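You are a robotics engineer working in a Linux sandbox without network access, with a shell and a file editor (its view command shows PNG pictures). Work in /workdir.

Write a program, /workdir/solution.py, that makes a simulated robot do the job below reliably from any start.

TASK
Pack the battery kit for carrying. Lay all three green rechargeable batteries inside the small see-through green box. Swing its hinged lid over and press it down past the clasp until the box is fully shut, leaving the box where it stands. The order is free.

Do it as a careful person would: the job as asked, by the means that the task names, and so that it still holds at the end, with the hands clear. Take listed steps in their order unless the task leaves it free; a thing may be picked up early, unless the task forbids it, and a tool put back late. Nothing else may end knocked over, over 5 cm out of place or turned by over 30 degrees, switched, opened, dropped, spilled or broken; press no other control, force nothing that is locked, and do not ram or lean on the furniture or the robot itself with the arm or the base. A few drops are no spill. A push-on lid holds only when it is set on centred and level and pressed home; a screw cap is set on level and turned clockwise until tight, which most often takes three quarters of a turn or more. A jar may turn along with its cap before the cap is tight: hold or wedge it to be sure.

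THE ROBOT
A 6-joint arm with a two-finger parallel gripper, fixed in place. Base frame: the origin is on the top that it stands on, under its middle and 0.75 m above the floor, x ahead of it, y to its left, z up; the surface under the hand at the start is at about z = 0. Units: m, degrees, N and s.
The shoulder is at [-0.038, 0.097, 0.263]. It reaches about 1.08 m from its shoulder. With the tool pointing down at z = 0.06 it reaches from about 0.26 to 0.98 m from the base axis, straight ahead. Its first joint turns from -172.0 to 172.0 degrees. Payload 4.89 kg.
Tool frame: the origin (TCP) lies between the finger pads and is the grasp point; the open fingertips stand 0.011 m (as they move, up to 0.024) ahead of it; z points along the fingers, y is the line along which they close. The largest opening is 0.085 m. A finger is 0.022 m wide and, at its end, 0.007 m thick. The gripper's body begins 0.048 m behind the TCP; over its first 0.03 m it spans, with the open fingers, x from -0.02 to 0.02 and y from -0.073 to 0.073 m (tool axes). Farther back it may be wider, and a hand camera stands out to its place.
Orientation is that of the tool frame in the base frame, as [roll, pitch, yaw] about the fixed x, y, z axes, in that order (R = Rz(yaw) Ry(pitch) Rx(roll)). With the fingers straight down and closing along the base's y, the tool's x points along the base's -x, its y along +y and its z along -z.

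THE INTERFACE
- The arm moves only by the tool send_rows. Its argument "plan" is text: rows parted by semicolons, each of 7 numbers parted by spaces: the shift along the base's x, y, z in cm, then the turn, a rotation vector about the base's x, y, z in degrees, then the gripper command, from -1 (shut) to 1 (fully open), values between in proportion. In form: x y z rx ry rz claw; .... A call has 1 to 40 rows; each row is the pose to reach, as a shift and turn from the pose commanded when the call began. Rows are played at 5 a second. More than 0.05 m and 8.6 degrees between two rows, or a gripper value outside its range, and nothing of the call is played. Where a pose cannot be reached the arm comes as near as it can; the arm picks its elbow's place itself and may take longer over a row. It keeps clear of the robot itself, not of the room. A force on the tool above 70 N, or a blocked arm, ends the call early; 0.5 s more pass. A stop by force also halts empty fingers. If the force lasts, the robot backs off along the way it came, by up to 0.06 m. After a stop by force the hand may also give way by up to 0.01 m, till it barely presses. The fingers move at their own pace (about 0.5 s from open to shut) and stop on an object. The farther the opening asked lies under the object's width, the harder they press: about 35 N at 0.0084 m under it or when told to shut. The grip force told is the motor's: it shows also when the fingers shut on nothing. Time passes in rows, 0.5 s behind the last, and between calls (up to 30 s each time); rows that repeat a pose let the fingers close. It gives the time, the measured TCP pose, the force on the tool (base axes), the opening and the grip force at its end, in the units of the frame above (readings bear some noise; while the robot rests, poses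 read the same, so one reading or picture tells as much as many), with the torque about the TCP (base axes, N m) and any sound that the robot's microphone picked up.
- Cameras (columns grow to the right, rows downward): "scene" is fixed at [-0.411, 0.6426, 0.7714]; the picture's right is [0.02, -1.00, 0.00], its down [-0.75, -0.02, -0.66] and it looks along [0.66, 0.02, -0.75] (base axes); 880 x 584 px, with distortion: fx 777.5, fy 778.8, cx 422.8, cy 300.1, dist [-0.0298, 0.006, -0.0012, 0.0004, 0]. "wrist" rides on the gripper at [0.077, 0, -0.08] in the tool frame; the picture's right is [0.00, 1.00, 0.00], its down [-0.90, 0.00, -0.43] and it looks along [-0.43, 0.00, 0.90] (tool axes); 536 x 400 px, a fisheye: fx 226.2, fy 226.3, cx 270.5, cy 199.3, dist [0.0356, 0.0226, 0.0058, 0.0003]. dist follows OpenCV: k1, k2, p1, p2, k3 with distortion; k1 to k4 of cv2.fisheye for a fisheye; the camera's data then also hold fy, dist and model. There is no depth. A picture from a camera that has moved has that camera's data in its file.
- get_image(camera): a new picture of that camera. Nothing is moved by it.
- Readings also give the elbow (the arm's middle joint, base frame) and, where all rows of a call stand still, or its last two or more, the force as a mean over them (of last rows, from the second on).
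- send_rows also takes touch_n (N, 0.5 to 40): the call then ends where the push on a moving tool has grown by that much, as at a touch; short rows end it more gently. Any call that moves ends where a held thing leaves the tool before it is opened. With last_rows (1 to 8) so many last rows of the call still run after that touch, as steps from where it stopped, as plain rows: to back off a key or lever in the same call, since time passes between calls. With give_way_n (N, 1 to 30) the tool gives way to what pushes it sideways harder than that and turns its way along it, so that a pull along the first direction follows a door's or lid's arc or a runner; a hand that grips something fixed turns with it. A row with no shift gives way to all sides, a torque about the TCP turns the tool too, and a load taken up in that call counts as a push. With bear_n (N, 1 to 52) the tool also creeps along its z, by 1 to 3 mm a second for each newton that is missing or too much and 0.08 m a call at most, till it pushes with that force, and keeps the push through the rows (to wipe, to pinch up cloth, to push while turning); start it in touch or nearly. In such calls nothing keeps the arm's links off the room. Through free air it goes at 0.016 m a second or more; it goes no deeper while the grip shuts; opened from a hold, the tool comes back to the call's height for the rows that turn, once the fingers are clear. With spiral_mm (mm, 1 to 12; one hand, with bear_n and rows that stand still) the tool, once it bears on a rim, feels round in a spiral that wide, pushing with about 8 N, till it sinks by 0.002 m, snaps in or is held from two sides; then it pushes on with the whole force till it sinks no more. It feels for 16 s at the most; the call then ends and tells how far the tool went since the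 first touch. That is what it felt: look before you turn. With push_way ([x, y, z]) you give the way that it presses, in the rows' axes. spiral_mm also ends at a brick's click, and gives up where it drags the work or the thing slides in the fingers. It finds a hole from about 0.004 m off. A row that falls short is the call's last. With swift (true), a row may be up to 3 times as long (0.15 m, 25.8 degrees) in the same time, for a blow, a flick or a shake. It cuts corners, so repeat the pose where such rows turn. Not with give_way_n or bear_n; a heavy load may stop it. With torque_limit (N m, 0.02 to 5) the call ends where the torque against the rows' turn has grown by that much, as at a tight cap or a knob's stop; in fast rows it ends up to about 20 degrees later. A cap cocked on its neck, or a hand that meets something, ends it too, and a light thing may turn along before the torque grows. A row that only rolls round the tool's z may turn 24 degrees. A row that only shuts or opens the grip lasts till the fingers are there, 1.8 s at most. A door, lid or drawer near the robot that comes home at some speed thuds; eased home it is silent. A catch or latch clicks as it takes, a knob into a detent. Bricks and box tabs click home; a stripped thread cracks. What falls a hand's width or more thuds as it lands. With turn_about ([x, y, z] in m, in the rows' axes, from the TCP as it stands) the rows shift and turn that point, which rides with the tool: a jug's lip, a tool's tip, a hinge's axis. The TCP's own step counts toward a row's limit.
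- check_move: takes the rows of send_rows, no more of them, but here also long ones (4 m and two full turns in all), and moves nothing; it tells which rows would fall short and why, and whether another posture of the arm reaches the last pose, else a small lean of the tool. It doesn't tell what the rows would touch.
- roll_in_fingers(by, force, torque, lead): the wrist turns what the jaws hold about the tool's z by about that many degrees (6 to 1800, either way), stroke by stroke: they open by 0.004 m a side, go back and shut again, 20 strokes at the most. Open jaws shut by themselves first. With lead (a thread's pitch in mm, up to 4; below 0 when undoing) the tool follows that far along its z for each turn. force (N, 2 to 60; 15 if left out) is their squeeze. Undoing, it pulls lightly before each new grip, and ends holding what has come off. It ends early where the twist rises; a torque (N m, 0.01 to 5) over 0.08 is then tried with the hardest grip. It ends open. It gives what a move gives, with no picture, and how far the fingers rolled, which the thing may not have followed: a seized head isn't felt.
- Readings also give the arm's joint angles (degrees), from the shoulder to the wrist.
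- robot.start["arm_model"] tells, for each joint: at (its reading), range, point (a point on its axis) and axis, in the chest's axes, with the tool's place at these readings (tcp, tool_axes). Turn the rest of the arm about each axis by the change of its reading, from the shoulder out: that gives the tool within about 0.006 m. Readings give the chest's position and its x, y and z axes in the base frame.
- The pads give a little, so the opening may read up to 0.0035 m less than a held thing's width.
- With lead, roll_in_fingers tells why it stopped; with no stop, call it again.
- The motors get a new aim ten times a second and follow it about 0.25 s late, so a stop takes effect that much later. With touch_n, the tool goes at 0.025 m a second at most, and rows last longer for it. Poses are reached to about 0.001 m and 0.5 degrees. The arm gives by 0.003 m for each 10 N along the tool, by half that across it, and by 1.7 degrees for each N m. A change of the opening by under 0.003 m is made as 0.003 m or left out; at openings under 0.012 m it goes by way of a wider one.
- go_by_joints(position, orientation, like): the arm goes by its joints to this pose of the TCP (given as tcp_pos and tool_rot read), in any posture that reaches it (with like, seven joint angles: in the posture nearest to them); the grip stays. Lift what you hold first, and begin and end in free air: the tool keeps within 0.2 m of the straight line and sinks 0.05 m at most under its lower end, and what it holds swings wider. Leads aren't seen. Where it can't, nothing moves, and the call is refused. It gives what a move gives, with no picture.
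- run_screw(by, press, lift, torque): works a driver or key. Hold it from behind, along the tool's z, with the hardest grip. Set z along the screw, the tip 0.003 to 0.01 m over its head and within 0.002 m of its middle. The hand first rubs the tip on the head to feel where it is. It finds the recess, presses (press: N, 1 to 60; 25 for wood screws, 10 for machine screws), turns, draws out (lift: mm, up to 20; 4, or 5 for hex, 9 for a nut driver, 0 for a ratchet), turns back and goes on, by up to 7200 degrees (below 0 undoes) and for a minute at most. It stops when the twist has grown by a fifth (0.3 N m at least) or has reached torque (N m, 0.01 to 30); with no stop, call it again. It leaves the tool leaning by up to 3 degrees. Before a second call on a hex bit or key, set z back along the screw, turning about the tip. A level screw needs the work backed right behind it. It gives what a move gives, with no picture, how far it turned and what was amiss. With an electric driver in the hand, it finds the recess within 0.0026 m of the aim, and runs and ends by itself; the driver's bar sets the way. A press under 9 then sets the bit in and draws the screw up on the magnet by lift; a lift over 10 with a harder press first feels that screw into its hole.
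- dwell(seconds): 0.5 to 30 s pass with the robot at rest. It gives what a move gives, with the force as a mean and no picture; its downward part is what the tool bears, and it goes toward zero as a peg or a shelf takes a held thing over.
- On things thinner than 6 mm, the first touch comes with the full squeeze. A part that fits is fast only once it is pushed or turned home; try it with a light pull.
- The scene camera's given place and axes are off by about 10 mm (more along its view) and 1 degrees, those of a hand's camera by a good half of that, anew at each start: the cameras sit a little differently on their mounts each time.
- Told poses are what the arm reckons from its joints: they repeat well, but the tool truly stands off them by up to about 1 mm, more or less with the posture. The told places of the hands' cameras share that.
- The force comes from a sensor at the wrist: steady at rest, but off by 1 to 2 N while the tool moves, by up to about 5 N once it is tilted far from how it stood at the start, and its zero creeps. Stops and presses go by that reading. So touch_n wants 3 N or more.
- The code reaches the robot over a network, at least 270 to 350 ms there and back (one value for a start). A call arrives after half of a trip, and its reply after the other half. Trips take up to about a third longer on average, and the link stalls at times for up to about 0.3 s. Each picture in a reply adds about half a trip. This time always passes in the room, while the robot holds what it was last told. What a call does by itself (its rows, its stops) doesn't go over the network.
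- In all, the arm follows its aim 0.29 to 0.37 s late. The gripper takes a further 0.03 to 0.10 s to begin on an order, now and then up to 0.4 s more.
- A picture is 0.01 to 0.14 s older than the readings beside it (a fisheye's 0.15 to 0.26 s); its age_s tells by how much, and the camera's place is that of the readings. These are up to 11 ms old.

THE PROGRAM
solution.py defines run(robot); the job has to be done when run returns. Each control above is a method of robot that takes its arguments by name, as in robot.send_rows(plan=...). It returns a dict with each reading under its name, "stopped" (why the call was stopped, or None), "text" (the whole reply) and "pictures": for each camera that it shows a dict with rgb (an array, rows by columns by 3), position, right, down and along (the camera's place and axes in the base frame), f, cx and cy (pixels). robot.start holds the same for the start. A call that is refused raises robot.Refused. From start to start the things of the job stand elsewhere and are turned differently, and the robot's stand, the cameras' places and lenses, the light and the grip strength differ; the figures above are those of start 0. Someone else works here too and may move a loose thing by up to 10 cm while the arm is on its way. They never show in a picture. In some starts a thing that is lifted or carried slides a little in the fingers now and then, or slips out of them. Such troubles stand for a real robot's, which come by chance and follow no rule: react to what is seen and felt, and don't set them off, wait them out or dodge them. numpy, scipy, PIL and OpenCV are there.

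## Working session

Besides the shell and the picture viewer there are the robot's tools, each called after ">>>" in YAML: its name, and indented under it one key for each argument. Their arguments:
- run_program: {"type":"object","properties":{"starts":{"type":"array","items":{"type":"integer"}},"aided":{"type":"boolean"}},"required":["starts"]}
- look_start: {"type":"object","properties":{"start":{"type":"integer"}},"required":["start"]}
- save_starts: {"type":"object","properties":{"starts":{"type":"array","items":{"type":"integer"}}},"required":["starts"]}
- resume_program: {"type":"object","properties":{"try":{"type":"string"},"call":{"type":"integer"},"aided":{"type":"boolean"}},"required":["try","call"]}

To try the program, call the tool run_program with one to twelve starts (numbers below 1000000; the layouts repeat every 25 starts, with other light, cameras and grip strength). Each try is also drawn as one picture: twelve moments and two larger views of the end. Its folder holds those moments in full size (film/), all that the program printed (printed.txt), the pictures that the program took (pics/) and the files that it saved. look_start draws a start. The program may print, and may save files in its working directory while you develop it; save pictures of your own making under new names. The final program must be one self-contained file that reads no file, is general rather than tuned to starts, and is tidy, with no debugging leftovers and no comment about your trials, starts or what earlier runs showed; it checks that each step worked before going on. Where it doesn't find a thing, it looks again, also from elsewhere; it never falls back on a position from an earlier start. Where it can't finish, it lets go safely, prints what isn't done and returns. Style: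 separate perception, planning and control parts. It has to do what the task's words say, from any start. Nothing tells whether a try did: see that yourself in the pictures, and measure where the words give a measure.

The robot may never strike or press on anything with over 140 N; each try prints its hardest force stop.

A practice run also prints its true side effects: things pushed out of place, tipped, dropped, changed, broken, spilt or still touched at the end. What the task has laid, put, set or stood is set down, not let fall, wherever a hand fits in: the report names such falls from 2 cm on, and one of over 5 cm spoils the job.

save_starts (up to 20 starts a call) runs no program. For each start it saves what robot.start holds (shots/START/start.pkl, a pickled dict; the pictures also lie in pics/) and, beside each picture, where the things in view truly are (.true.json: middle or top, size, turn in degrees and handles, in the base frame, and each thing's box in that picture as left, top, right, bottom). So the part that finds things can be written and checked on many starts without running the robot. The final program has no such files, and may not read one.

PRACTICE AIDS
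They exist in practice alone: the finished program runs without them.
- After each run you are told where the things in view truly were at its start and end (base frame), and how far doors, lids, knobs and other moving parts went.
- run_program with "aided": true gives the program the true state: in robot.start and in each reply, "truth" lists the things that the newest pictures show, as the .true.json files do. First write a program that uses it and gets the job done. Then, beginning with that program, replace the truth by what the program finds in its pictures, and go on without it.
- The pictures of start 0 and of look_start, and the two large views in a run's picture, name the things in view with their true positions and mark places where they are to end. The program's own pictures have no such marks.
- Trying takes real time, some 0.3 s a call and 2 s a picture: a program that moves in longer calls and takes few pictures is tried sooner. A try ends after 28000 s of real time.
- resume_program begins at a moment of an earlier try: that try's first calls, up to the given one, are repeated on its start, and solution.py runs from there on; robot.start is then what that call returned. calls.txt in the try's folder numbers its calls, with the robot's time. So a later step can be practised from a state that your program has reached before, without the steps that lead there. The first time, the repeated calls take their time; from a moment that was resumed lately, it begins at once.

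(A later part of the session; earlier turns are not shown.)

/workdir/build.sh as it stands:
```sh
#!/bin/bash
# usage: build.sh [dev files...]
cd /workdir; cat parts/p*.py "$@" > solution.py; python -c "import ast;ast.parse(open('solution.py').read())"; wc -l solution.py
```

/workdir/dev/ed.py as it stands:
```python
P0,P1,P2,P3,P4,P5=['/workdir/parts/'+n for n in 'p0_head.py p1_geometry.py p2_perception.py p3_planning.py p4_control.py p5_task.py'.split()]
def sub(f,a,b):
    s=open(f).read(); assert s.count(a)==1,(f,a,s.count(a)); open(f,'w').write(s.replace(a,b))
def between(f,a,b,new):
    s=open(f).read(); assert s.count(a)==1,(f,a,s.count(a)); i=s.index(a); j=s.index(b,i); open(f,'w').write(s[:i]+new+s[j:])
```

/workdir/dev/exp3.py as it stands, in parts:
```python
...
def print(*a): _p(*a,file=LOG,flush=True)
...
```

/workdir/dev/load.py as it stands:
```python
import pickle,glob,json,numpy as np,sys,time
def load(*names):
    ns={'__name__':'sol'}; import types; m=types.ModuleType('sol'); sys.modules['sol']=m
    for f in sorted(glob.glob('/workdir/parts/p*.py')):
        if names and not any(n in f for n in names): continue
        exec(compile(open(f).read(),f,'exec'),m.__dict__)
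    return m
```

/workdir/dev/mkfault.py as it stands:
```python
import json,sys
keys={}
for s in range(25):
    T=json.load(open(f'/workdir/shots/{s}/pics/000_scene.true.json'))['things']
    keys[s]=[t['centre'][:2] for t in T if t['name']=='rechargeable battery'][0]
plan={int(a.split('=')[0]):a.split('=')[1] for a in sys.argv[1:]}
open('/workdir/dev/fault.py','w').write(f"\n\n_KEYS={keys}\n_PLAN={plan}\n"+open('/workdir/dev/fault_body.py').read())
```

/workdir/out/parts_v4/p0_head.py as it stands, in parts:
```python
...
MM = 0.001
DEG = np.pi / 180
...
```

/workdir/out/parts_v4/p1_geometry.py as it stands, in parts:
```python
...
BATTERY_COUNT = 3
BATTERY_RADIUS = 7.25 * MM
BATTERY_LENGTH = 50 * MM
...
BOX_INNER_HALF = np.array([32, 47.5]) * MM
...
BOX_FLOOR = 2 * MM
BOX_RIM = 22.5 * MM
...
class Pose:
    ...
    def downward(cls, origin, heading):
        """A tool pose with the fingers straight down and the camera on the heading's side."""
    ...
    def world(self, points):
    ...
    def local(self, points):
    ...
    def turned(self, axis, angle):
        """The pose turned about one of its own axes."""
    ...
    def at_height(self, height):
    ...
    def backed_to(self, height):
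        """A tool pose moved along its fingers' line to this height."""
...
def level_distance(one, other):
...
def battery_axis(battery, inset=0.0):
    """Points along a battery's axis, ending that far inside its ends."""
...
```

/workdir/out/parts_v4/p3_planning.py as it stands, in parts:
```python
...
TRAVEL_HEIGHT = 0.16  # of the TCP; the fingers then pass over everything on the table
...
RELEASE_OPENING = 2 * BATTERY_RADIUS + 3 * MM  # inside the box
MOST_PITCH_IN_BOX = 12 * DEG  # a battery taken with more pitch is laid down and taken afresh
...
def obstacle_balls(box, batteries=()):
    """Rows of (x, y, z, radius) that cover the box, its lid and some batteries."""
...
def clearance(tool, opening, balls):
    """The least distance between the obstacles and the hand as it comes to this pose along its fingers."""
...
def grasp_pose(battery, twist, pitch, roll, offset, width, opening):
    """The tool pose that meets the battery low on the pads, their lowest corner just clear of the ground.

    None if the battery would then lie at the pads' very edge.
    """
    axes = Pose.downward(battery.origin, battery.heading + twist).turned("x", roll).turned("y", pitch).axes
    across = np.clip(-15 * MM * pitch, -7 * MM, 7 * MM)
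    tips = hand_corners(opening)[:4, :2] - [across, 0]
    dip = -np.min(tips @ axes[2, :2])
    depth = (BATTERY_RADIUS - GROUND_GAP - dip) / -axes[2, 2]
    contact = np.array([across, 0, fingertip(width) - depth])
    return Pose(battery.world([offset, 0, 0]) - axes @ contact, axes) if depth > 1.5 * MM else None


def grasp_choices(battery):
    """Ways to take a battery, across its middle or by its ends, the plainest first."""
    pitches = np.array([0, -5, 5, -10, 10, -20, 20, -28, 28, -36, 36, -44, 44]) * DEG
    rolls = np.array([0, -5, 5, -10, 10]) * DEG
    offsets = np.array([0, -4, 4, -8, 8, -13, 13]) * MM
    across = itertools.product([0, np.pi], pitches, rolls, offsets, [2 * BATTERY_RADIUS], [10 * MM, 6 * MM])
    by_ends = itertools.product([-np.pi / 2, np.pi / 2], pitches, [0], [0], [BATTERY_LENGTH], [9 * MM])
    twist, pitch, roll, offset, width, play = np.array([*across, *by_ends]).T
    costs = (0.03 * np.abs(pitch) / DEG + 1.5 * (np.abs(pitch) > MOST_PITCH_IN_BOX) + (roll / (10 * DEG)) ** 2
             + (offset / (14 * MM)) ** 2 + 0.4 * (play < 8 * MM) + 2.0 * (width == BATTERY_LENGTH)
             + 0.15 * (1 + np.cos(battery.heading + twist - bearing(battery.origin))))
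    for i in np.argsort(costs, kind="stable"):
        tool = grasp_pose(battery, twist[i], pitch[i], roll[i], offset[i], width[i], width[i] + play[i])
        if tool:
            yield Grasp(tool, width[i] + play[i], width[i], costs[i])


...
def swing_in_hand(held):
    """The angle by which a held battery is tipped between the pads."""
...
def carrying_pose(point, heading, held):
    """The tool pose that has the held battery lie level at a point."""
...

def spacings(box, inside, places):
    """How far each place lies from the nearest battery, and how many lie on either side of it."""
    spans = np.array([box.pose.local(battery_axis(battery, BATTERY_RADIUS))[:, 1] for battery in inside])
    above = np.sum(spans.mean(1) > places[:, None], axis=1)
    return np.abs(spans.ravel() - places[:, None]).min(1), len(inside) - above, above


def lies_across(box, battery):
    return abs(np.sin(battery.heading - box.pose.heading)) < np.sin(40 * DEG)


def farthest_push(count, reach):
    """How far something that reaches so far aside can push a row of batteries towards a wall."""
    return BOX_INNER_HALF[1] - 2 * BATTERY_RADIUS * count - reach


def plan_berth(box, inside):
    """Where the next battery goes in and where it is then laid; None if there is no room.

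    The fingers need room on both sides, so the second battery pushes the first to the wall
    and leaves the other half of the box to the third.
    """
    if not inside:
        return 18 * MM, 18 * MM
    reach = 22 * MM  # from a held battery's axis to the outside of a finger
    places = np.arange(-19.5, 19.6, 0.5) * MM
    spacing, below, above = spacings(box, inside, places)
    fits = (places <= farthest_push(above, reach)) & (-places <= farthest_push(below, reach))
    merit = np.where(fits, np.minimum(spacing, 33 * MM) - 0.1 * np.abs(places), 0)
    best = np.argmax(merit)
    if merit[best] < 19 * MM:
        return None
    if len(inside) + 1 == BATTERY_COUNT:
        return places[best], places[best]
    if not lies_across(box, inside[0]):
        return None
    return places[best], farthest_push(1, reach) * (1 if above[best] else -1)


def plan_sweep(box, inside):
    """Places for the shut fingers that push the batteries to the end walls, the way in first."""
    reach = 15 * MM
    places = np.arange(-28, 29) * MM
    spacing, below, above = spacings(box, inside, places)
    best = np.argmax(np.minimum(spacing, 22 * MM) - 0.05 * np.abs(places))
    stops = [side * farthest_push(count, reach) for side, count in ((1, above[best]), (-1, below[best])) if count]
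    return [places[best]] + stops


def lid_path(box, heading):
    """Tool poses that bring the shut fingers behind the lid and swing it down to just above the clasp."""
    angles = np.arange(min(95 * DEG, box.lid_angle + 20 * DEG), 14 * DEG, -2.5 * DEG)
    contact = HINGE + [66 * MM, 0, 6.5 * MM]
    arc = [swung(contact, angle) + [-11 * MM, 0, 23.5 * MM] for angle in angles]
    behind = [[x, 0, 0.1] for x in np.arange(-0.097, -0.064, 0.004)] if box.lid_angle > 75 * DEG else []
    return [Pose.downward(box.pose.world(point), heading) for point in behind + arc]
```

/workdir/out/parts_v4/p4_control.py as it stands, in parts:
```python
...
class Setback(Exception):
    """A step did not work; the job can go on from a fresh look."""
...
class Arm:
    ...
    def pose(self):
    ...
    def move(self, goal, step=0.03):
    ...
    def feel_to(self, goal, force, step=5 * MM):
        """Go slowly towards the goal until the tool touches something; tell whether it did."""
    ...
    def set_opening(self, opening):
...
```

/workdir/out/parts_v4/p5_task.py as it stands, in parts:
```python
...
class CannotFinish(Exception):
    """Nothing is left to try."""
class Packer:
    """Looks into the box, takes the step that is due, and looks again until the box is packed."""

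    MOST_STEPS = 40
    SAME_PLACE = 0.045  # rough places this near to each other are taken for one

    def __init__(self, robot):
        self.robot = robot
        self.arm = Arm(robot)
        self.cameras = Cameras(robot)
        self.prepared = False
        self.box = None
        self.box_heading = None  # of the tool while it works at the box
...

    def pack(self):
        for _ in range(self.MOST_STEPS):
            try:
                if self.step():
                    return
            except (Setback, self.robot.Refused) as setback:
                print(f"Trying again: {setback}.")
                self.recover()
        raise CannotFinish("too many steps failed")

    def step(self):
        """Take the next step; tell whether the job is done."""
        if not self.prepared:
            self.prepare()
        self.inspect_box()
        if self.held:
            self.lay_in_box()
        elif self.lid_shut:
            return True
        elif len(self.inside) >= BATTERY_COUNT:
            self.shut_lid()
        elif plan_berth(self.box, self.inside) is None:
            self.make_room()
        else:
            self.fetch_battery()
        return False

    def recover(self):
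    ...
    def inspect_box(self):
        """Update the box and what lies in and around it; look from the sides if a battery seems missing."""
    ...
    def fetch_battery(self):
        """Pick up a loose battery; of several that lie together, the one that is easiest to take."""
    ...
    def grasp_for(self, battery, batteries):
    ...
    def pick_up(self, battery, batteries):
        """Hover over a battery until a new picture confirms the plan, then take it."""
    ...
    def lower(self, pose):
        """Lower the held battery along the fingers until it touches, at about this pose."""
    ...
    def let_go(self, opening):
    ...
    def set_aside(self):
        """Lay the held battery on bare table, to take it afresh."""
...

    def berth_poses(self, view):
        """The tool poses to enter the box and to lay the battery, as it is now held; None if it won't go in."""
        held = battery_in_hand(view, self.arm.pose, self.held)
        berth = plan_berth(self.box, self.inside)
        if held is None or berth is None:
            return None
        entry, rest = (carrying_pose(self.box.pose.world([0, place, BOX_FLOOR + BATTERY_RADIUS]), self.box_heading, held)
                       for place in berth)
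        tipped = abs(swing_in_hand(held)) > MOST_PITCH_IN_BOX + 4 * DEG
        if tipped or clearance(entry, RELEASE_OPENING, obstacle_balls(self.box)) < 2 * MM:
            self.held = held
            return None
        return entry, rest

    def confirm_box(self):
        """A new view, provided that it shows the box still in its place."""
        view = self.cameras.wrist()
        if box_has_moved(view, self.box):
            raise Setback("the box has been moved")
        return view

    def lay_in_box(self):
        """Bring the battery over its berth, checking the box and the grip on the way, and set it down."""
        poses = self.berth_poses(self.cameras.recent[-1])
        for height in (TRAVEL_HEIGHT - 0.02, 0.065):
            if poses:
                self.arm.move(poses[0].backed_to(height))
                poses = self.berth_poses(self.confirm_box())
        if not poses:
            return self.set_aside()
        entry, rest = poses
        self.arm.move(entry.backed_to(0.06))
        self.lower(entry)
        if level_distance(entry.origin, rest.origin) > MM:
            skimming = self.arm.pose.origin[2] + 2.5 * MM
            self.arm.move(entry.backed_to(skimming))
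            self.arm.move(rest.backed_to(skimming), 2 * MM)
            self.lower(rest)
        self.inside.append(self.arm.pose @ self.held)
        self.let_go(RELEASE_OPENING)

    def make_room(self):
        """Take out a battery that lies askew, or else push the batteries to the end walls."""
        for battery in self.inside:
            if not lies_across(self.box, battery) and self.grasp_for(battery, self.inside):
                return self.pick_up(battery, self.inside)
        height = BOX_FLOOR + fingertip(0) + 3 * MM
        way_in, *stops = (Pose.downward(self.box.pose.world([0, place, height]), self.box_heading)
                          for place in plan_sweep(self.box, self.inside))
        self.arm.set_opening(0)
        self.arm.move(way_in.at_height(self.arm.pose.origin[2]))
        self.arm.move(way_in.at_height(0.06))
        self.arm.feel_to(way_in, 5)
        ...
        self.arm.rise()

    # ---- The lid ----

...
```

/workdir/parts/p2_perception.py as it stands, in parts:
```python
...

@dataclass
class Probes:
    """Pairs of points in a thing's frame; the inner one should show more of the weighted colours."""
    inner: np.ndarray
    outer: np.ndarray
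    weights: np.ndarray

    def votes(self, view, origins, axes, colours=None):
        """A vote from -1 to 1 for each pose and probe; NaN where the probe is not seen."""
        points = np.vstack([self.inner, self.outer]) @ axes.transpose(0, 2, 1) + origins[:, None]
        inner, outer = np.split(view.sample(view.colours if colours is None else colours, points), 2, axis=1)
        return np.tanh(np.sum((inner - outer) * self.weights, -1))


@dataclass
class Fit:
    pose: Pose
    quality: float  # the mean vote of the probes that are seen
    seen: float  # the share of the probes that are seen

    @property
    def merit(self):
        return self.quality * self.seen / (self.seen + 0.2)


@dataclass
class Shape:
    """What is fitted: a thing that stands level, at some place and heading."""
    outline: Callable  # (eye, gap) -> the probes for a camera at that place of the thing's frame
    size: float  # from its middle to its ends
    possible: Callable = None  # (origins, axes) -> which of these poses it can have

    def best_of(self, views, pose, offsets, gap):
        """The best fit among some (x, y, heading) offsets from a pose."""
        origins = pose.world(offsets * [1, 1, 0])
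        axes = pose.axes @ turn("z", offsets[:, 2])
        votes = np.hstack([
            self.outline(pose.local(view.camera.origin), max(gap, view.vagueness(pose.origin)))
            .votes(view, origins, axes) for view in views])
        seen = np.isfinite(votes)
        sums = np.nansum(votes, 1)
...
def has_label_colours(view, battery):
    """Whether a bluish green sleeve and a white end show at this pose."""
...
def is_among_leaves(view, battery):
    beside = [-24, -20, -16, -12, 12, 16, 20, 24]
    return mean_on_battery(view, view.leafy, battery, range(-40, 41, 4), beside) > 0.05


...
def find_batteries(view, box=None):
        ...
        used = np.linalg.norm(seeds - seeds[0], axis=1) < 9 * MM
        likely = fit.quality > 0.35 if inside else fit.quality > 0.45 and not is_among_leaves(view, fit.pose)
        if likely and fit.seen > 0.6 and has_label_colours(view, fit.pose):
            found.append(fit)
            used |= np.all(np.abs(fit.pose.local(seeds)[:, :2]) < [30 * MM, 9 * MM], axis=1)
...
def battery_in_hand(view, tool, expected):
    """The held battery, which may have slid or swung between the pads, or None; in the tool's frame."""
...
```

```bash
cd /workdir && python dev/vd.py 009_start133:7 009_start133:12 015_start17:10 009_start114:10 016_start4:21 016_start4:26
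```

```text
009_start133:7 [[797.0, 66.0], [462.0, 132.0]] ['find_batteries -> [P(796.7,66.1,7.2 h-166 t0) P(462.4,131.4,7.2 h126 t0) P(636.8,35.3,7.2 h-171 t0)] (0.1s)']
009_start133:12 [[463.0, 131.0], [581.0, 102.0]] ['find_batteries -> [P(462.9,131.2,7.2 h126 t0) P(580.7,101.5,9.3 h90 t0) P(637.2,34.8,7.2 h-171 t0)] (0.1s)']
015_start17:10 [[75.0, -787.0]] ['find_batteries -> [P(74.9,-787.3,7.2 h-26 t0) P(206.7,-582.2,9.3 h179 t0)] (0.2s)']
009_start114:10 [[563.0, -9.0], [575.0, -254.0], [568.0, -244.0]] ['find_batteries -> [P(562.9,-8.7,7.2 h99 t0) P(575.3,-253.5,9.3 h-130 t0)] (0.2s)']
016_start4:21 [[691.0, 61.0], [679.0, 147.0]] ['find_batteries -> [P(691.1,61.6,7.2 h-21 t0)] (0.2s)']
016_start4:26 [[681.0, 150.0], [715.0, 166.0]] ['find_batteries -> [P(681.3,149.7,9.3 h93 t0) P(715.1,165.9,9.3 h-177 t0)] (0.2s)']
```

View /workdir/out/a.png

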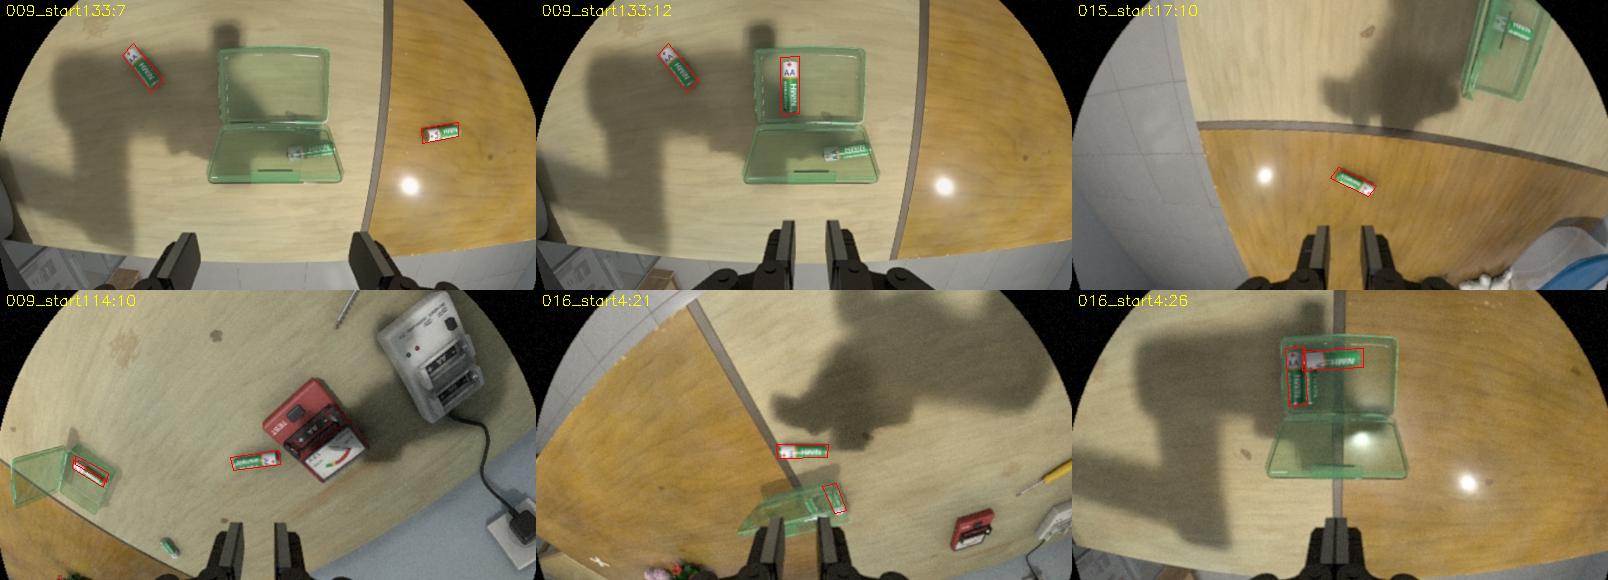

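```bash
cd /workdir/dev && python - <<'E'
from ed import *
sub(P2,'''        likely = fit.quality > 0.35 if inside else fit.quality > 0.45 and not is_among_leaves(view, fit.pose)
        if likely and fit.seen > 0.6 and has_label_colours(view, fit.pose):
''','''        outlined = fit.quality > (0.35 if inside else 0.45) and fit.seen > 0.6
        by_the_box = box is not None and level_distance(pivot, box.pose.origin) < 0.15
        if outlined and has_label_colours(view, fit.pose) and (by_the_box or not is_among_leaves(view, fit.pose)):
''')
sub(P2,'range(-40, 41, 4), beside) > 0.05','range(-40, 41, 4), beside) > 0.04')

# grasps by the ends may sit to one side of the pads
sub(P3,'''    axes = Pose.downward(battery.origin, battery.heading + twist).turned("x", roll).turned("y", pitch).axes
''','''    upright = Pose.downward(battery.origin, battery.heading + twist)
    axes = upright.turned("x", roll).turned("y", pitch).axes
''')
sub(P3,'Pose(battery.world([offset, 0, 0]) - axes @ contact, axes)','Pose(upright.world([offset, 0, 0]) - axes @ contact, axes)')
sub(P3,'''    by_ends = itertools.product([-np.pi / 2, np.pi / 2], pitches, [0], [0], [BATTERY_LENGTH], [9 * MM])
    twist, pitch, roll, offset, width, play = np.array([*across, *by_ends]).T
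''','''    by_ends = itertools.product([-np.pi / 2, np.pi / 2], pitches, [0], [0], [BATTERY_LENGTH], [9 * MM])
    by_a_wall = itertools.product([-np.pi / 2, np.pi / 2], [0], [0], [-6 * MM, 6 * MM], [BATTERY_LENGTH], [9 * MM])
    twist, pitch, roll, offset, width, play = np.array([*across, *by_ends, *by_a_wall]).T
''')

between(P3,'def spacings','def lid_path','''def lies_across(box, battery):
    return abs(np.sin(battery.heading - box.pose.heading)) < np.sin(40 * DEG)


def spacings(box, inside, places):
    """How far each place lies from the nearest battery, and the room that those below and above it need."""
    spans = np.array([box.pose.local(battery_axis(battery, BATTERY_RADIUS))[:, 1] for battery in inside])
    askew = np.array([not lies_across(box, battery) for battery in inside])
    breadths = 2 * BATTERY_RADIUS + askew * np.ptp(spans, axis=1)
    above = spans.mean(1) > places[:, None]
    return np.abs(spans.ravel() - places[:, None]).min(1), ~above @ breadths, above @ breadths


def farthest_push(breadth, reach):
    """How far something that reaches so far aside can push a row of this breadth towards a wall."""
    return BOX_INNER_HALF[1] - breadth - reach


def plan_berth(box, inside):
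    """Where the next battery goes in and where it is then laid; None if there is no room.

    The fingers need room on both sides, so the second battery pushes the first to the wall
    and leaves the other half of the box to the third.
    """
    if not inside:
        return 18 * MM, 18 * MM
    reach = 22 * MM  # from a held battery's axis to the outside of a finger
    places = np.arange(-19.5, 19.6, 0.5) * MM
    spacing, below, above = spacings(box, inside, places)
    fits = (places <= farthest_push(above, reach)) & (-places <= farthest_push(below, reach))
    merit = np.where(fits, np.minimum(spacing, 33 * MM) - 0.1 * np.abs(places), 0)
    best = np.argmax(merit)
    if merit[best] < 19 * MM:
        return None
    if len(inside) + 1 == BATTERY_COUNT:
        return places[best], places[best]
    if not lies_across(box, inside[0]):
        return None
    return places[best], farthest_push(2 * BATTERY_RADIUS, reach) * (1 if above[best] else -1)


def plan_sweep(box, inside):
    """Places for the shut fingers that push the batteries to the end walls, the way in first."""
    reach = 15 * MM
    places = np.arange(-28, 29) * MM
    spacing, below, above = spacings(box, inside, places)
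    best = np.argmax(np.minimum(spacing, 22 * MM) - 0.05 * np.abs(places))
    rows = ((1, above[best]), (-1, below[best]))
    stops = [(side, side * farthest_push(breadth, reach)) for side, breadth in rows if breadth]
    return [places[best]] + [stop for side, stop in stops if side * (stop - places[best]) > 0]


def newcomer(before, now):
    """The battery that has come in addition to those seen before, or None."""
    def novelty(battery):
        return min((level_distance(battery.origin, other.origin) for other in before), default=0.0)

    return max(now, key=novelty) if len(now) > len(before) else None


''')

sub(P5,'''    MOST_STEPS = 40
''','''    PATIENCE = 14  # steps in a row that may pass without one more battery in the box
''')
between(P5,'    def pack(self):','    def step(self)','''    def pack(self):
        packed, steps_left = 0, self.PATIENCE
        while steps_left:
            try:
                if self.step():
                    return
            except (Setback, self.robot.Refused) as setback:
                print(f"Trying again: {setback}.")
                self.recover()
            steps_left = self.PATIENCE if len(self.inside) > packed else steps_left - 1
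            packed = max(packed, len(self.inside))
        raise CannotFinish("too many steps failed")

''')
sub(P5,'''        self.inspect_box()
        if self.held:
            self.lay_in_box()
        elif self.lid_shut:
            return True
''','''        laid = self.inside
        self.inspect_box()
        fallen_in = newcomer(laid, self.inside)
        if self.held:
            self.lay_in_box()
        elif self.lid_shut:
            return True
        elif fallen_in and self.grasp_for(fallen_in, self.inside):
            self.pick_up(fallen_in, self.inside)
''')
sub(P5,'''        self.arm.set_opening(0)
        self.arm.move(way_in.at_height(self.arm.pose.origin[2]))
''','''        if not stops:
            raise Setback("the batteries in the box leave no room for another")
        self.arm.set_opening(0)
        self.arm.move(way_in.at_height(self.arm.pose.origin[2]))
''')
E
cd .. && python dev/mkfault.py 0=drophigh:1 4=drophigh:3 8=drophigh:2 11=askew:85,boxlid:6 14=drophigh:2 3=drophigh:3 5=drophigh:1 7=askew:70 && ./build.sh dev/trace.py dev/fault.py
```

```text
1586 solution.py
```

>>> run_program:
  starts: [0,4,8,11,14,3,5,7]
  aided: true

```text
start 0: the program ran to its end; ended at 300 s after 157 calls; force stops 0; side effects: nimh cell was dropped, not set down; picture: runs/017_start0/film.png
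truly, at the start (base frame, m): rechargeable battery middle [0.28, 0.678, 0.007], turned -91.0 degrees; green box top [0.114, 0.75, 0.002], turned 90.0 degrees; rechargeable battery middle [0.226, 0.591, 0.007], turned 77.0 degrees; rechargeable battery middle [-0.019, 0.899, 0.007], turned 23.0 degrees; green box lid middle [0.056, 0.75, 0.055], turned to 115.0 degrees (shut 0.0, open 115.0); artificial plant middle [0.283, 0.284, 0.031], turned -129.0 degrees; plush puppy middle [0.44, 0.281, 0.018]; tub lid middle [0.559, 0.405, 0.105], turned -90.0 degrees; plush flower middle [0.292, 0.151, 0.018]; striped plush pig middle [0.384, 0.149, 0.026]; storage tub middle [0.559, 0.405, 0.052], turned -90.0 degrees; light button middle [0.454, 0.168, 0.014], slid to -0.0 (shut 0.0, open 0.003); drive stick middle [0.412, 0.096, 0.037], turned to -0.0 degrees (shut 0.0, open 25.0); remote control middle [0.441, 0.129, 0.012], turned -136.0 degrees
truly, at the end (base frame, m): rechargeable battery middle [0.28, 0.678, 0.007], turned -91.0 degrees; green box top [0.104, 0.752, 0.002], turned 90.0 degrees; rechargeable battery middle [0.078, 0.755, 0.009], turned 91.0 degrees; rechargeable battery middle [-0.019, 0.899, 0.007], turned 23.0 degrees; green box lid middle [0.046, 0.752, 0.055], turned to 114.9 degrees (shut 0.0, open 115.0); green box middle [0.104, 0.752, 0.011], turned 90.0 degrees; test button middle [0.264, 1.02, 0.021], slid to -0.0 (shut 0.0, open 0.003); battery tester middle [0.304, 1.02, 0.016], turned -90.0 degrees; tester spring middle [0.29, 1.045, 0.025], slid to -0.0 (shut 0.0, open 0.003); tester needle middle [0.326, 1.029, 0.02], turned to 0.0 degrees (shut 0.0, open 85.0)
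truly, parts that move: green box lid turns from 0 (shut) to 115 (open) degrees: 115 at the start, 114.9 to 115 on the way, 114.9 at the end; light button slides from 0 (shut) to 3 (open) mm: -0 at the start, -0 to -0 on the way, -0 at the end; drive stick turns from 0 (shut) to 25 (open) degrees: -0 at the start, -0 to -0 on the way, -0 at the end; test button slides from 0 (shut) to 3 (open) mm: -0 at the start, -0 to -0 on the way, -0 at the end; tester spring slides from 0 (shut) to 3 (open) mm: -0 at the start, -0 to -0 on the way, -0 at the end; tester needle turns from 0 (shut) to 85 (open) degrees: 0 at the start, 0 to 0 on the way, 0 at the end
fault 0 drophigh:1
Trying again: the battery slipped out of the fingers.
Not done: too many steps failed. 1 of 3 batteries lie in the box, and its lid is not shut.

start 4: the program ran to its end; ended at 273 s after 157 calls; force stops 0; side effects: nimh cell was dropped, not set down; picture: runs/017_start4/film.png
truly, at the start (base frame, m): rechargeable battery middle [0.808, 0.095, 0.007], turned -106.0 degrees; green box top [0.721, 0.15, 0.002], turned -180.0 degrees; rechargeable battery middle [0.847, 0.16, 0.007], turned -155.0 degrees; rechargeable battery middle [0.69, 0.06, 0.007], turned -22.0 degrees; green box lid middle [0.721, 0.092, 0.055], turned to 115.0 degrees (shut 0.0, open 115.0)
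truly, at the end (base frame, m): rechargeable battery middle [0.758, 0.145, 0.009], turned 76.0 degrees; green box top [0.722, 0.15, 0.002], turned 180.0 degrees; rechargeable battery middle [0.681, 0.15, 0.009], turned 90.0 degrees; rechargeable battery middle [0.703, 0.15, 0.009], turned -90.0 degrees; green box lid middle [0.722, 0.153, 0.028], turned to -0.0 degrees (shut 0.0, open 115.0); green box middle [0.722, 0.151, 0.011], turned 180.0 degrees; battery tester middle [0.451, 0.34, 0.016], turned 0.0 degrees; artificial plant middle [1.066, 0.283, 0.031], turned -39.0 degrees
truly, parts that move: green box lid turns from 0 (shut) to 115 (open) degrees: 115 at the start, -0 to 115 on the way, -0 at the end; test button slides from 0 (shut) to 3 (open) mm: -0 at the start, -0 to -0 on the way, -0 at the end; tester spring slides from 0 (shut) to 3 (open) mm: -0 at the start, -0 to -0 on the way, -0 at the end; tester needle turns from 0 (shut) to 85 (open) degrees: 0 at the start, 0 to 0 on the way, 0 at the end
fault 4 drophigh:3
Trying again: the battery slipped out of the fingers.
Done: the three batteries lie in the box, and its lid is shut.

start 8: the program ran to its end; ended at 219 s after 132 calls; force stops 0; side effects: nimh cell was dropped, not set down; picture: runs/017_start8/film.png
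truly, at the start (base frame, m): rechargeable battery middle [0.799, 0.066, 0.007], turned -167.0 degrees; green box top [0.6, 0.103, 0.002], turned -180.0 degrees; rechargeable battery middle [0.463, 0.133, 0.007], turned 125.0 degrees; rechargeable battery middle [0.638, 0.036, 0.007], turned -171.0 degrees; green box lid middle [0.6, 0.045, 0.055], turned to 115.0 degrees (shut 0.0, open 115.0); green box middle [0.6, 0.103, 0.011], turned -180.0 degrees; test button middle [0.33, 0.253, 0.021], slid to -0.0 (shut 0.0, open 0.003); battery tester middle [0.33, 0.293, 0.016], turned 0.0 degrees; screwdriver middle [0.187, 0.195, 0.008], turned 20.0 degrees
truly, at the end (base frame, m): rechargeable battery middle [0.562, 0.103, 0.009], turned 90.0 degrees; green box top [0.603, 0.103, 0.002], turned 180.0 degrees; rechargeable battery middle [0.643, 0.099, 0.009], turned 89.0 degrees; rechargeable battery middle [0.603, 0.102, 0.009], turned 90.0 degrees; green box lid middle [0.603, 0.107, 0.028], turned to -0.0 degrees (shut 0.0, open 115.0); green box middle [0.603, 0.104, 0.011], turned 180.0 degrees; test button middle [0.33, 0.253, 0.021], slid to -0.0 (shut 0.0, open 0.003); battery tester middle [0.33, 0.293, 0.016], turned 0.0 degrees
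truly, parts that move: green box lid turns from 0 (shut) to 115 (open) degrees: 115 at the start, -0 to 115 on the way, -0 at the end; test button slides from 0 (shut) to 3 (open) mm: -0 at the start, -0 to -0 on the way, -0 at the end; tester spring slides from 0 (shut) to 3 (open) mm: -0 at the start, -0 to -0 on the way, -0 at the end; tester needle turns from 0 (shut) to 85 (open) degrees: 0 at the start, 0 to 0 on the way, 0 at the end; charger switch slides from 0 (shut) to 14 (open) mm: 0 at the start, 0 to 0 on the way, 0 at the end
fault 8 drophigh:2
Trying again: the battery slipped out of the fingers.
Done: the three batteries lie in the box, and its lid is shut.

start 11: the program ran to its end; ended at 286 s after 155 calls; force stops 0; side effects: none; picture: runs/017_start11/film.png
truly, at the start (base frame, m): rechargeable battery middle [0.556, 0.146, 0.007], turned -157.0 degrees; green box top [0.489, 0.43, 0.002], turned 45.0 degrees; rechargeable battery middle [0.75, 0.442, 0.007], turned 129.0 degrees; rechargeable battery middle [0.731, 0.639, 0.007], turned -80.0 degrees; green box lid middle [0.448, 0.471, 0.055], turned to 115.0 degrees (shut 0.0, open 115.0); green box middle [0.49, 0.43, 0.011], turned 45.0 degrees
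truly, at the end (base frame, m): rechargeable battery middle [0.499, 0.436, 0.009], turned -130.0 degrees; green box top [0.496, 0.435, 0.002], turned 45.0 degrees; rechargeable battery middle [0.75, 0.442, 0.007], turned 129.0 degrees; rechargeable battery middle [0.731, 0.639, 0.007], turned -80.0 degrees; green box lid middle [0.455, 0.475, 0.055], turned to 115.0 degrees (shut 0.0, open 115.0); green box middle [0.496, 0.434, 0.011], turned 45.0 degrees; test button middle [0.786, 0.515, 0.021], slid to -0.0 (shut 0.0, open 0.003); battery tester middle [0.815, 0.486, 0.016], turned -135.0 degrees; tester spring middle [0.823, 0.514, 0.025], slid to -0.0 (shut 0.0, open 0.003); tester needle middle [0.836, 0.477, 0.02], turned to 0.0 degrees (shut 0.0, open 85.0)
truly, parts that move: green box lid turns from 0 (shut) to 115 (open) degrees: 115 at the start, 115 to 115 on the way, 115 at the end; test button slides from 0 (shut) to 3 (open) mm: -0 at the start, -0 to -0 on the way, -0 at the end; tester spring slides from 0 (shut) to 3 (open) mm: -0 at the start, -0 to -0 on the way, -0 at the end; tester needle turns from 0 (shut) to 85 (open) degrees: 0 at the start, 0 to 0 on the way, 0 at the end
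fault 11 askew:85
fault 11 boxlid:6
Trying again: the fingers found no gap between the batteries.
Trying again: the fingers found no gap between the batteries.
Trying again: the fingers found no gap between the batteries.
Trying again: the fingers found no gap between the batteries.
Trying again: the fingers found no gap between the batteries.
Trying again: the fingers found no gap between the batteries.
Trying again: the fingers found no gap between the batteries.
Trying again: the fingers found no gap between the batteries.
Trying again: the fingers found no gap between the batteries.
Trying again: the fingers found no gap between the batteries.
Trying again: the fingers found no gap between the batteries.
Trying again: the fingers found no gap between the batteries.
Trying again: the fingers found no gap between the batteries.
Trying again: the fingers found no gap between the batteries.
Not done: too many steps failed. 1 of 3 batteries lie in the box, and its lid is not shut.

start 14: the program ran to its end; ended at 335 s after 185 calls; force stops 0; side effects: nimh cell was dropped, not set down; picture: runs/017_start14/film.png
truly, at the start (base frame, m): rechargeable battery middle [0.846, -0.185, 0.007], turned -63.0 degrees; green box top [0.584, -0.264, 0.002], turned 135.0 degrees; rechargeable battery middle [0.741, -0.172, 0.007], turned 11.0 degrees; rechargeable battery middle [0.562, -0.009, 0.007], turned 99.0 degrees; green box lid middle [0.543, -0.305, 0.055], turned to 115.0 degrees (shut 0.0, open 115.0); battery tester middle [0.527, 0.061, 0.016], turned -45.0 degrees; test button middle [0.499, 0.033, 0.021], slid to -0.0 (shut 0.0, open 0.003); battery charger middle [0.431, 0.177, 0.02], turned -45.0 degrees; back charger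 spring middle [0.436, 0.218, 0.033], slid to -0.0 (shut 0.0, open 0.003); front charger spring middle [0.41, 0.192, 0.033], slid to -0.0 (shut 0.0, open 0.003); charger switch middle [0.393, 0.173, 0.03], slid to 0.0 (shut 0.0, open 0.014); battery charger plug middle [0.6, 0.374, 0.11], turned -45.0 degrees; green box middle [0.585, -0.264, 0.011], turned 135.0 degrees; screwdriver middle [0.357, 0.093, 0.008], turned -25.0 degrees; battery charger cord middle [0.537, 0.314, 0.016]
truly, at the end (base frame, m): rechargeable battery middle [0.562, -0.246, 0.009], turned -137.0 degrees; green box top [0.591, -0.27, 0.002], turned 133.0 degrees; rechargeable battery middle [0.741, -0.172, 0.007], turned 11.0 degrees; rechargeable battery middle [0.598, -0.275, 0.009], turned 129.0 degrees; green box lid middle [0.549, -0.31, 0.055], turned to 115.0 degrees (shut 0.0, open 115.0); green box middle [0.592, -0.27, 0.011], turned 133.0 degrees; test button middle [0.499, 0.033, 0.021], slid to -0.0 (shut 0.0, open 0.003); battery tester middle [0.527, 0.061, 0.016], turned -45.0 degrees; tester spring middle [0.5, 0.069, 0.025], slid to -0.0 (shut 0.0, open 0.003); tester needle middle [0.537, 0.082, 0.02], turned to 0.0 degrees (shut 0.0, open 85.0)
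truly, parts that move: green box lid turns from 0 (shut) to 115 (open) degrees: 115 at the start, 115 to 115 on the way, 115 at the end; test button slides from 0 (shut) to 3 (open) mm: -0 at the start, -0 to -0 on the way, -0 at the end; back charger spring slides from 0 (shut) to 3 (open) mm: -0 at the start, -0 to -0 on the way, -0 at the end; front charger spring slides from 0 (shut) to 3 (open) mm: -0 at the start, -0 to -0 on the way, -0 at the end; charger switch slides from 0 (shut) to 14 (open) mm: 0 at the start, 0 to 0 on the way, 0 at the end; tester spring slides from 0 (shut) to 3 (open) mm: -0 at the start, -0 to -0 on the way, -0 at the end; tester needle turns from 0 (shut) to 85 (open) degrees: 0 at the start, 0 to 0 on the way, 0 at the end
fault 14 drophigh:2
Trying again: the battery slipped out of the fingers.
Trying again: the fingers found no gap between the batteries.
Trying again: the fingers found no gap between the batteries.
Trying again: the fingers found no gap between the batteries.
Trying again: the fingers found no gap between the batteries.
Trying again: the fingers found no gap between the batteries.
Trying again: the fingers found no gap between the batteries.
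Trying again: the fingers found no gap between the batteries.
Trying again: the fingers found no gap between the batteries.
Trying again: the fingers found no gap between the batteries.
Trying again: the fingers found no gap between the batteries.
Trying again: the fingers found no gap between the batteries.
Trying again: the fingers found no gap between the batteries.
Trying again: the fingers found no gap between the batteries.
Trying again: the fingers found no gap between the batteries.
Trying again: the fingers found no gap between the batteries.
Not done: too many steps failed. 2 of 3 batteries lie in the box, and its lid is not shut.

start 3: the program ran to its end; ended at 194 s after 113 calls; force stops 0; side effects: nimh cell was dropped, not set down; picture: runs/017_start3/film.png
truly, at the start (base frame, m): rechargeable battery middle [0.533, -0.054, 0.007], turned -157.0 degrees; green box top [0.667, 0.1, 0.002], turned 0.0 degrees; rechargeable battery middle [0.602, -0.055, 0.007], turned 92.0 degrees; rechargeable battery middle [0.844, -0.062, 0.007], turned -123.0 degrees; green box lid middle [0.667, 0.157, 0.055], turned to 115.0 degrees (shut 0.0, open 115.0)
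truly, at the end (base frame, m): rechargeable battery middle [0.71, 0.1, 0.009], turned -90.0 degrees; green box top [0.669, 0.099, 0.002], turned 0.0 degrees; rechargeable battery middle [0.676, 0.089, 0.009], turned 137.0 degrees; rechargeable battery middle [0.632, 0.107, 0.009], turned -90.0 degrees; green box lid middle [0.669, 0.096, 0.028], turned to -0.0 degrees (shut 0.0, open 115.0); green box middle [0.669, 0.099, 0.011], turned 0.0 degrees; test button middle [0.937, -0.05, 0.021], slid to -0.0 (shut 0.0, open 0.003); artificial plant middle [0.384, -0.033, 0.031], turned 141.0 degrees; battery tester middle [0.937, -0.09, 0.016], turned 180.0 degrees; tester spring middle [0.962, -0.076, 0.025], slid to -0.0 (shut 0.0, open 0.003); tester needle middle [0.946, -0.112, 0.02], turned to 0.0 degrees (shut 0.0, open 85.0)
truly, parts that move: green box lid turns from 0 (shut) to 115 (open) degrees: 115 at the start, -0 to 115 on the way, -0 at the end; test button slides from 0 (shut) to 3 (open) mm: -0 at the start, -0 to -0 on the way, -0 at the end; tester spring slides from 0 (shut) to 3 (open) mm: -0 at the start, -0 to -0 on the way, -0 at the end; tester needle turns from 0 (shut) to 85 (open) degrees: 0 at the start, 0 to 0 on the way, 0 at the end; light button slides from 0 (shut) to 3 (open) mm: -0 at the start, -0 to -0 on the way, -0 at the end; drive stick turns from 0 (shut) to 25 (open) degrees: -0 at the start, -0 to -0 on the way, -0 at the end
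fault 3 drophigh:3
Trying again: the battery slipped out of the fingers.
Done: the three batteries lie in the box, and its lid is shut.

start 5: the program ran to its end; ended at 247 s after 141 calls; force stops 0; side effects: none; picture: runs/017_start5/film.png
truly, at the start (base frame, m): rechargeable battery middle [0.376, -0.51, 0.007], turned -124.0 degrees; green box top [0.504, -0.345, 0.002], turned 135.0 degrees; rechargeable battery middle [0.549, -0.102, 0.007], turned -109.0 degrees; rechargeable battery middle [0.378, -0.398, 0.007], turned -172.0 degrees; green box lid middle [0.463, -0.386, 0.055], turned to 115.0 degrees (shut 0.0, open 115.0); green box middle [0.504, -0.345, 0.011], turned 135.0 degrees; test button middle [0.419, -0.048, 0.021], slid to -0.0 (shut 0.0, open 0.003); tester spring middle [0.419, -0.012, 0.025], slid to -0.0 (shut 0.0, open 0.003); battery tester middle [0.447, -0.02, 0.016], turned -45.0 degrees; screwdriver middle [0.276, 0.013, 0.008], turned -25.0 degrees
truly, at the end (base frame, m): rechargeable battery middle [0.517, -0.36, 0.009], turned -135.0 degrees; green box top [0.504, -0.345, 0.002], turned 135.0 degrees; rechargeable battery middle [0.496, -0.338, 0.009], turned 45.0 degrees; rechargeable battery middle [0.475, -0.316, 0.009], turned 46.0 degrees; green box lid middle [0.506, -0.343, 0.028], turned to -0.0 degrees (shut 0.0, open 115.0); green box middle [0.504, -0.345, 0.011], turned 135.0 degrees; test button middle [0.419, -0.048, 0.021], slid to -0.0 (shut 0.0, open 0.003); battery tester middle [0.447, -0.02, 0.016], turned -45.0 degrees; tester spring middle [0.419, -0.012, 0.025], slid to -0.0 (shut 0.0, open 0.003)
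truly, parts that move: green box lid turns from 0 (shut) to 115 (open) degrees: 115 at the start, -0 to 115 on the way, -0 at the end; test button slides from 0 (shut) to 3 (open) mm: -0 at the start, -0 to -0 on the way, -0 at the end; tester spring slides from 0 (shut) to 3 (open) mm: -0 at the start, -0 to -0 on the way, -0 at the end; tester needle turns from 0 (shut) to 85 (open) degrees: 0 at the start, 0 to 0 on the way, 0 at the end; charger switch slides from 0 (shut) to 14 (open) mm: 0 at the start, 0 to 0 on the way, 0 at the end; front charger spring slides from 0 (shut) to 3 (open) mm: -0 at the start, -0 to -0 on the way, -0 at the end; back charger spring slides from 0 (shut) to 3 (open) mm: -0 at the start, -0 to -0 on the way, -0 at the end
fault 5 drophigh:1
Trying again: the battery slipped out of the fingers.
Done: the three batteries lie in the box, and its lid is shut.

start 7: the program ran to its end; ended at 279 s after 166 calls; force stops 0; side effects: none; picture: runs/017_start7/film.png
truly, at the start (base frame, m): rechargeable battery middle [0.648, -0.431, 0.007], turned -133.0 degrees; green box top [0.489, -0.359, 0.002], turned 135.0 degrees; rechargeable battery middle [0.532, 0.038, 0.007], turned 160.0 degrees; rechargeable battery middle [0.22, -0.244, 0.007], turned 59.0 degrees; green box lid middle [0.449, -0.4, 0.055], turned to 115.0 degrees (shut 0.0, open 115.0); test button middle [0.404, -0.062, 0.021], slid to -0.0 (shut 0.0, open 0.003); battery tester middle [0.433, -0.034, 0.016], turned -45.0 degrees; tester spring middle [0.405, -0.026, 0.025], slid to -0.0 (shut 0.0, open 0.003); green box middle [0.49, -0.359, 0.011], turned 135.0 degrees; screwdriver middle [0.262, -0.001, 0.008], turned -25.0 degrees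; charger switch middle [0.393, 0.173, 0.03], slid to 0.0 (shut 0.0, open 0.014); battery charger middle [0.431, 0.177, 0.02], turned -45.0 degrees; front charger spring middle [0.41, 0.192, 0.033], slid to -0.0 (shut 0.0, open 0.003); back charger spring middle [0.436, 0.218, 0.033], slid to -0.0 (shut 0.0, open 0.003)
truly, at the end (base frame, m): rechargeable battery middle [0.459, -0.336, 0.009], turned -132.0 degrees; green box top [0.489, -0.365, 0.002], turned 137.0 degrees; rechargeable battery middle [0.503, -0.38, 0.009], turned 47.0 degrees; rechargeable battery middle [0.481, -0.357, 0.009], turned 47.0 degrees; green box lid middle [0.492, -0.362, 0.028], turned to -0.0 degrees (shut 0.0, open 115.0); green box middle [0.49, -0.364, 0.011], turned 137.0 degrees; test button middle [0.404, -0.062, 0.021], slid to -0.0 (shut 0.0, open 0.003); battery tester middle [0.433, -0.034, 0.016], turned -45.0 degrees
truly, parts that move: green box lid turns from 0 (shut) to 115 (open) degrees: 115 at the start, -0 to 115 on the way, -0 at the end; test button slides from 0 (shut) to 3 (open) mm: -0 at the start, -0 to -0 on the way, -0 at the end; tester spring slides from 0 (shut) to 3 (open) mm: -0 at the start, -0 to -0 on the way, -0 at the end; charger switch slides from 0 (shut) to 14 (open) mm: 0 at the start, 0 to 0 on the way, 0 at the end; front charger spring slides from 0 (shut) to 3 (open) mm: -0 at the start, -0 to -0 on the way, -0 at the end; back charger spring slides from 0 (shut) to 3 (open) mm: -0 at the start, -0 to -0 on the way, -0 at the end
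fault 7 askew:70
Done: the three batteries lie in the box, and its lid is shut.
```

```bash
cd /workdir && grep -A14 FAULT runs/017_start5/log.txt | cut -c1-160 | tail -9; cd dev && python - <<'E'
from ed import *
sub(P3,'''    by_a_wall = itertools.product([-np.pi / 2, np.pi / 2], [0], [0], [-6 * MM, 6 * MM], [BATTERY_LENGTH], [9 * MM])
''','')
sub(P3,', *by_a_wall]',']')
sub(P3,'''    upright = Pose.downward(battery.origin, battery.heading + twist)
    axes = upright.turned("x", roll).turned("y", pitch).axes
''','''    axes = Pose.downward(battery.origin, battery.heading + twist).turned("x", roll).turned("y", pitch).axes
''')
sub(P3,'Pose(upright.world([offset, 0, 0]) - axes @ contact, axes)','Pose(battery.world([offset, 0, 0]) - axes @ contact, axes)')
between(P3,'def lies_across','def newcomer','''@dataclass
class Berth:
    entry: Pose  # of the tool, where the battery goes in
    rest: Pose  # of the tool, where the battery is let go
    on_floor: bool  # false where the fingers have no room to go all the way down


def spacings(box, inside, places):
    """How far each place lies from the nearest battery, and how many lie on either side of it."""
    spans = np.array([box.pose.local(battery_axis(battery, BATTERY_RADIUS))[:, 1] for battery in inside])
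    above = np.sum(spans.mean(1) > places[:, None], axis=1)
    return np.abs(spans.ravel() - places[:, None]).min(1), len(inside) - above, above


def floor_places(box, inside):
    """Where the next battery goes in and where it is then laid; None if the fingers have no room.

    They need room on both sides, so the second battery pushes the first to the wall
    and leaves the other half of the box to the third.
    """
    def farthest_push(count):
        finger_reach = 22 * MM  # from a held battery's axis to the outside of a finger
        return BOX_INNER_HALF[1] - 2 * BATTERY_RADIUS * count - finger_reach

    if not inside:
        return 18 * MM, 18 * MM
    places = np.arange(-19.5, 19.6, 0.5) * MM
    spacing, below, above = spacings(box, inside, places)
    fits = (places <= farthest_push(above)) & (-places <= farthest_push(below))
    merit = np.where(fits, np.minimum(spacing, 33 * MM) - 0.1 * np.abs(places), 0)
    best = np.argmax(merit)
    if merit[best] < 19 * MM:
        return None
    lies_across = abs(np.sin(inside[0].heading - box.pose.heading)) < np.sin(40 * DEG)
    if len(inside) == 1 and lies_across:
        return places[best], farthest_push(1) * (1 if above[best] else -1)
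    return places[best], places[best]


def gap_place(box, inside):
    """A place that has room for a battery, though not for the fingers; as far out as may be, or None."""
    places = np.arange(-39, 39.1, 0.5) * MM
    spacing = spacings(box, inside, places)[0]
    best = np.argmax(np.minimum(spacing, 17 * MM) + 0.05 * np.abs(places))
    return places[best] if spacing[best] > 1.5 * BATTERY_RADIUS else None


def has_room(box, inside):
    return not inside or gap_place(box, inside) is not None


def plan_berth(box, inside, heading, held):
    """How the battery goes into the box; None if it cannot, as it is now held."""
    def tool_at(place, lift=0.0):
        return carrying_pose(box.pose.world([0, place, BOX_FLOOR + BATTERY_RADIUS + lift]), heading, held)

    if abs(swing_in_hand(held)) > MOST_PITCH_IN_BOX + 4 * DEG or not has_room(box, inside):
        return None
    places = floor_places(box, inside)
    if places:
        entry, rest = map(tool_at, places)
        return Berth(entry, rest, True) if clearance(entry, RELEASE_OPENING, obstacle_balls(box)) > 2 * MM else None
    place, balls = gap_place(box, inside), obstacle_balls(box, inside)
    poses = (tool_at(place, lift) for lift in np.arange(0, BOX_RIM + 2 * MM, MM / 2))
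    return next((Berth(pose, pose, False) for pose in poses if clearance(pose, RELEASE_OPENING, balls) > MM), None)


''')
sub(P5,'''        elif plan_berth(self.box, self.inside) is None:
            self.make_room()
        else:
            self.fetch_battery()
''','''        elif has_room(self.box, self.inside):
            self.fetch_battery()
        else:
            raise CannotFinish("the batteries in the box leave no room for another")
''')
between(P5,'    def berth_poses','    def confirm_box','''    def berth_for(self, view):
        """The berth for the battery as the view shows it between the fingers, or None."""
        held = battery_in_hand(view, self.arm.pose, self.held)
        self.held = held or self.held
        return held and plan_berth(self.box, self.inside, self.box_heading, held)

''')
between(P5,'    def lay_in_box','    # ---- The lid','''    def lay_in_box(self):
        """Bring the battery over its berth, checking the box and the grip on the way, and set it down."""
        berth = self.berth_for(self.cameras.recent[-1])
        for height in (TRAVEL_HEIGHT - 0.02, 0.065):
            if berth:
                self.arm.move(berth.entry.backed_to(height))
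                berth = self.berth_for(self.confirm_box())
        if not berth:
            return self.set_aside()
        self.arm.move(berth.entry.backed_to(0.06))
        if berth.on_floor:
            self.lower(berth.entry)
        else:
            self.arm.feel_to(berth.entry, 4, 3 * MM)
        if level_distance(berth.entry.origin, berth.rest.origin) > MM:
            skimming = self.arm.pose.origin[2] + 2.5 * MM
            self.arm.move(berth.entry.backed_to(skimming))
            self.arm.move(berth.rest.backed_to(skimming), 2 * MM)
            self.lower(berth.rest)
        self.inside.append(self.arm.pose @ self.held)
        self.let_go(RELEASE_OPENING)

''')
E
cd .. && grep -n "self.held" parts/p5_task.py | head -30; cat dev/fault_body.py | grep -n -E 'berth|askew'
```

```text
!! set_aside: the battery slipped out of the fingers
!! lay_in_box: the battery slipped out of the fingers
recover t=62.4
inspect_box t=64.8
   #40 pic 8 wrist P(441.8,-406.7,149.6 h45 t0) w0.0
   track_box -> Box(P(503.7,-344.9,0.0 h45 t0) lid115) (0.2s)
   find_batteries -> [P(568.3,-317.3,7.2 h176 t0)] (0.2s)
   plan_berth -> [18.0 18.0] (0.0s)
fetch_battery t=67.2 inside []
27:        self.held = None  # the battery in the fingers, in the tool's frame
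50:        if self.held:
66:        if self.held and not self.arm.holding:
67:            self.held = None
200:            if not self.held:
238:        self.held = self.arm.pose.relative(battery)
241:        if grasp.width == BATTERY_LENGTH or abs(swing_in_hand(self.held)) > MOST_PITCH_IN_BOX:
251:        self.held = None
258:        pose = plan_resting_pose(self.arm.pose, self.held, self.box, self.leads, self.cameras.recent, self.arm.reaches)
265:        self.leads.insert(0, pose.world(self.held.origin))
270:        held = battery_in_hand(view, self.arm.pose, self.held)
271:        self.held = held or self.held
300:        self.inside.append(self.arm.pose @ self.held)
330:                if self.held:
29:        if name == "dropbox": hook(Packer, "berth_poses", 3 * n, after=drop)
41:        if name == "berth":
42:            pb = G["plan_berth"]; G["plan_berth"] = lambda box, inside: pb(box, inside) if len(inside) != 1 or _ST else (-15 * MM, -15 * MM)
44:        if name == "askew":
```

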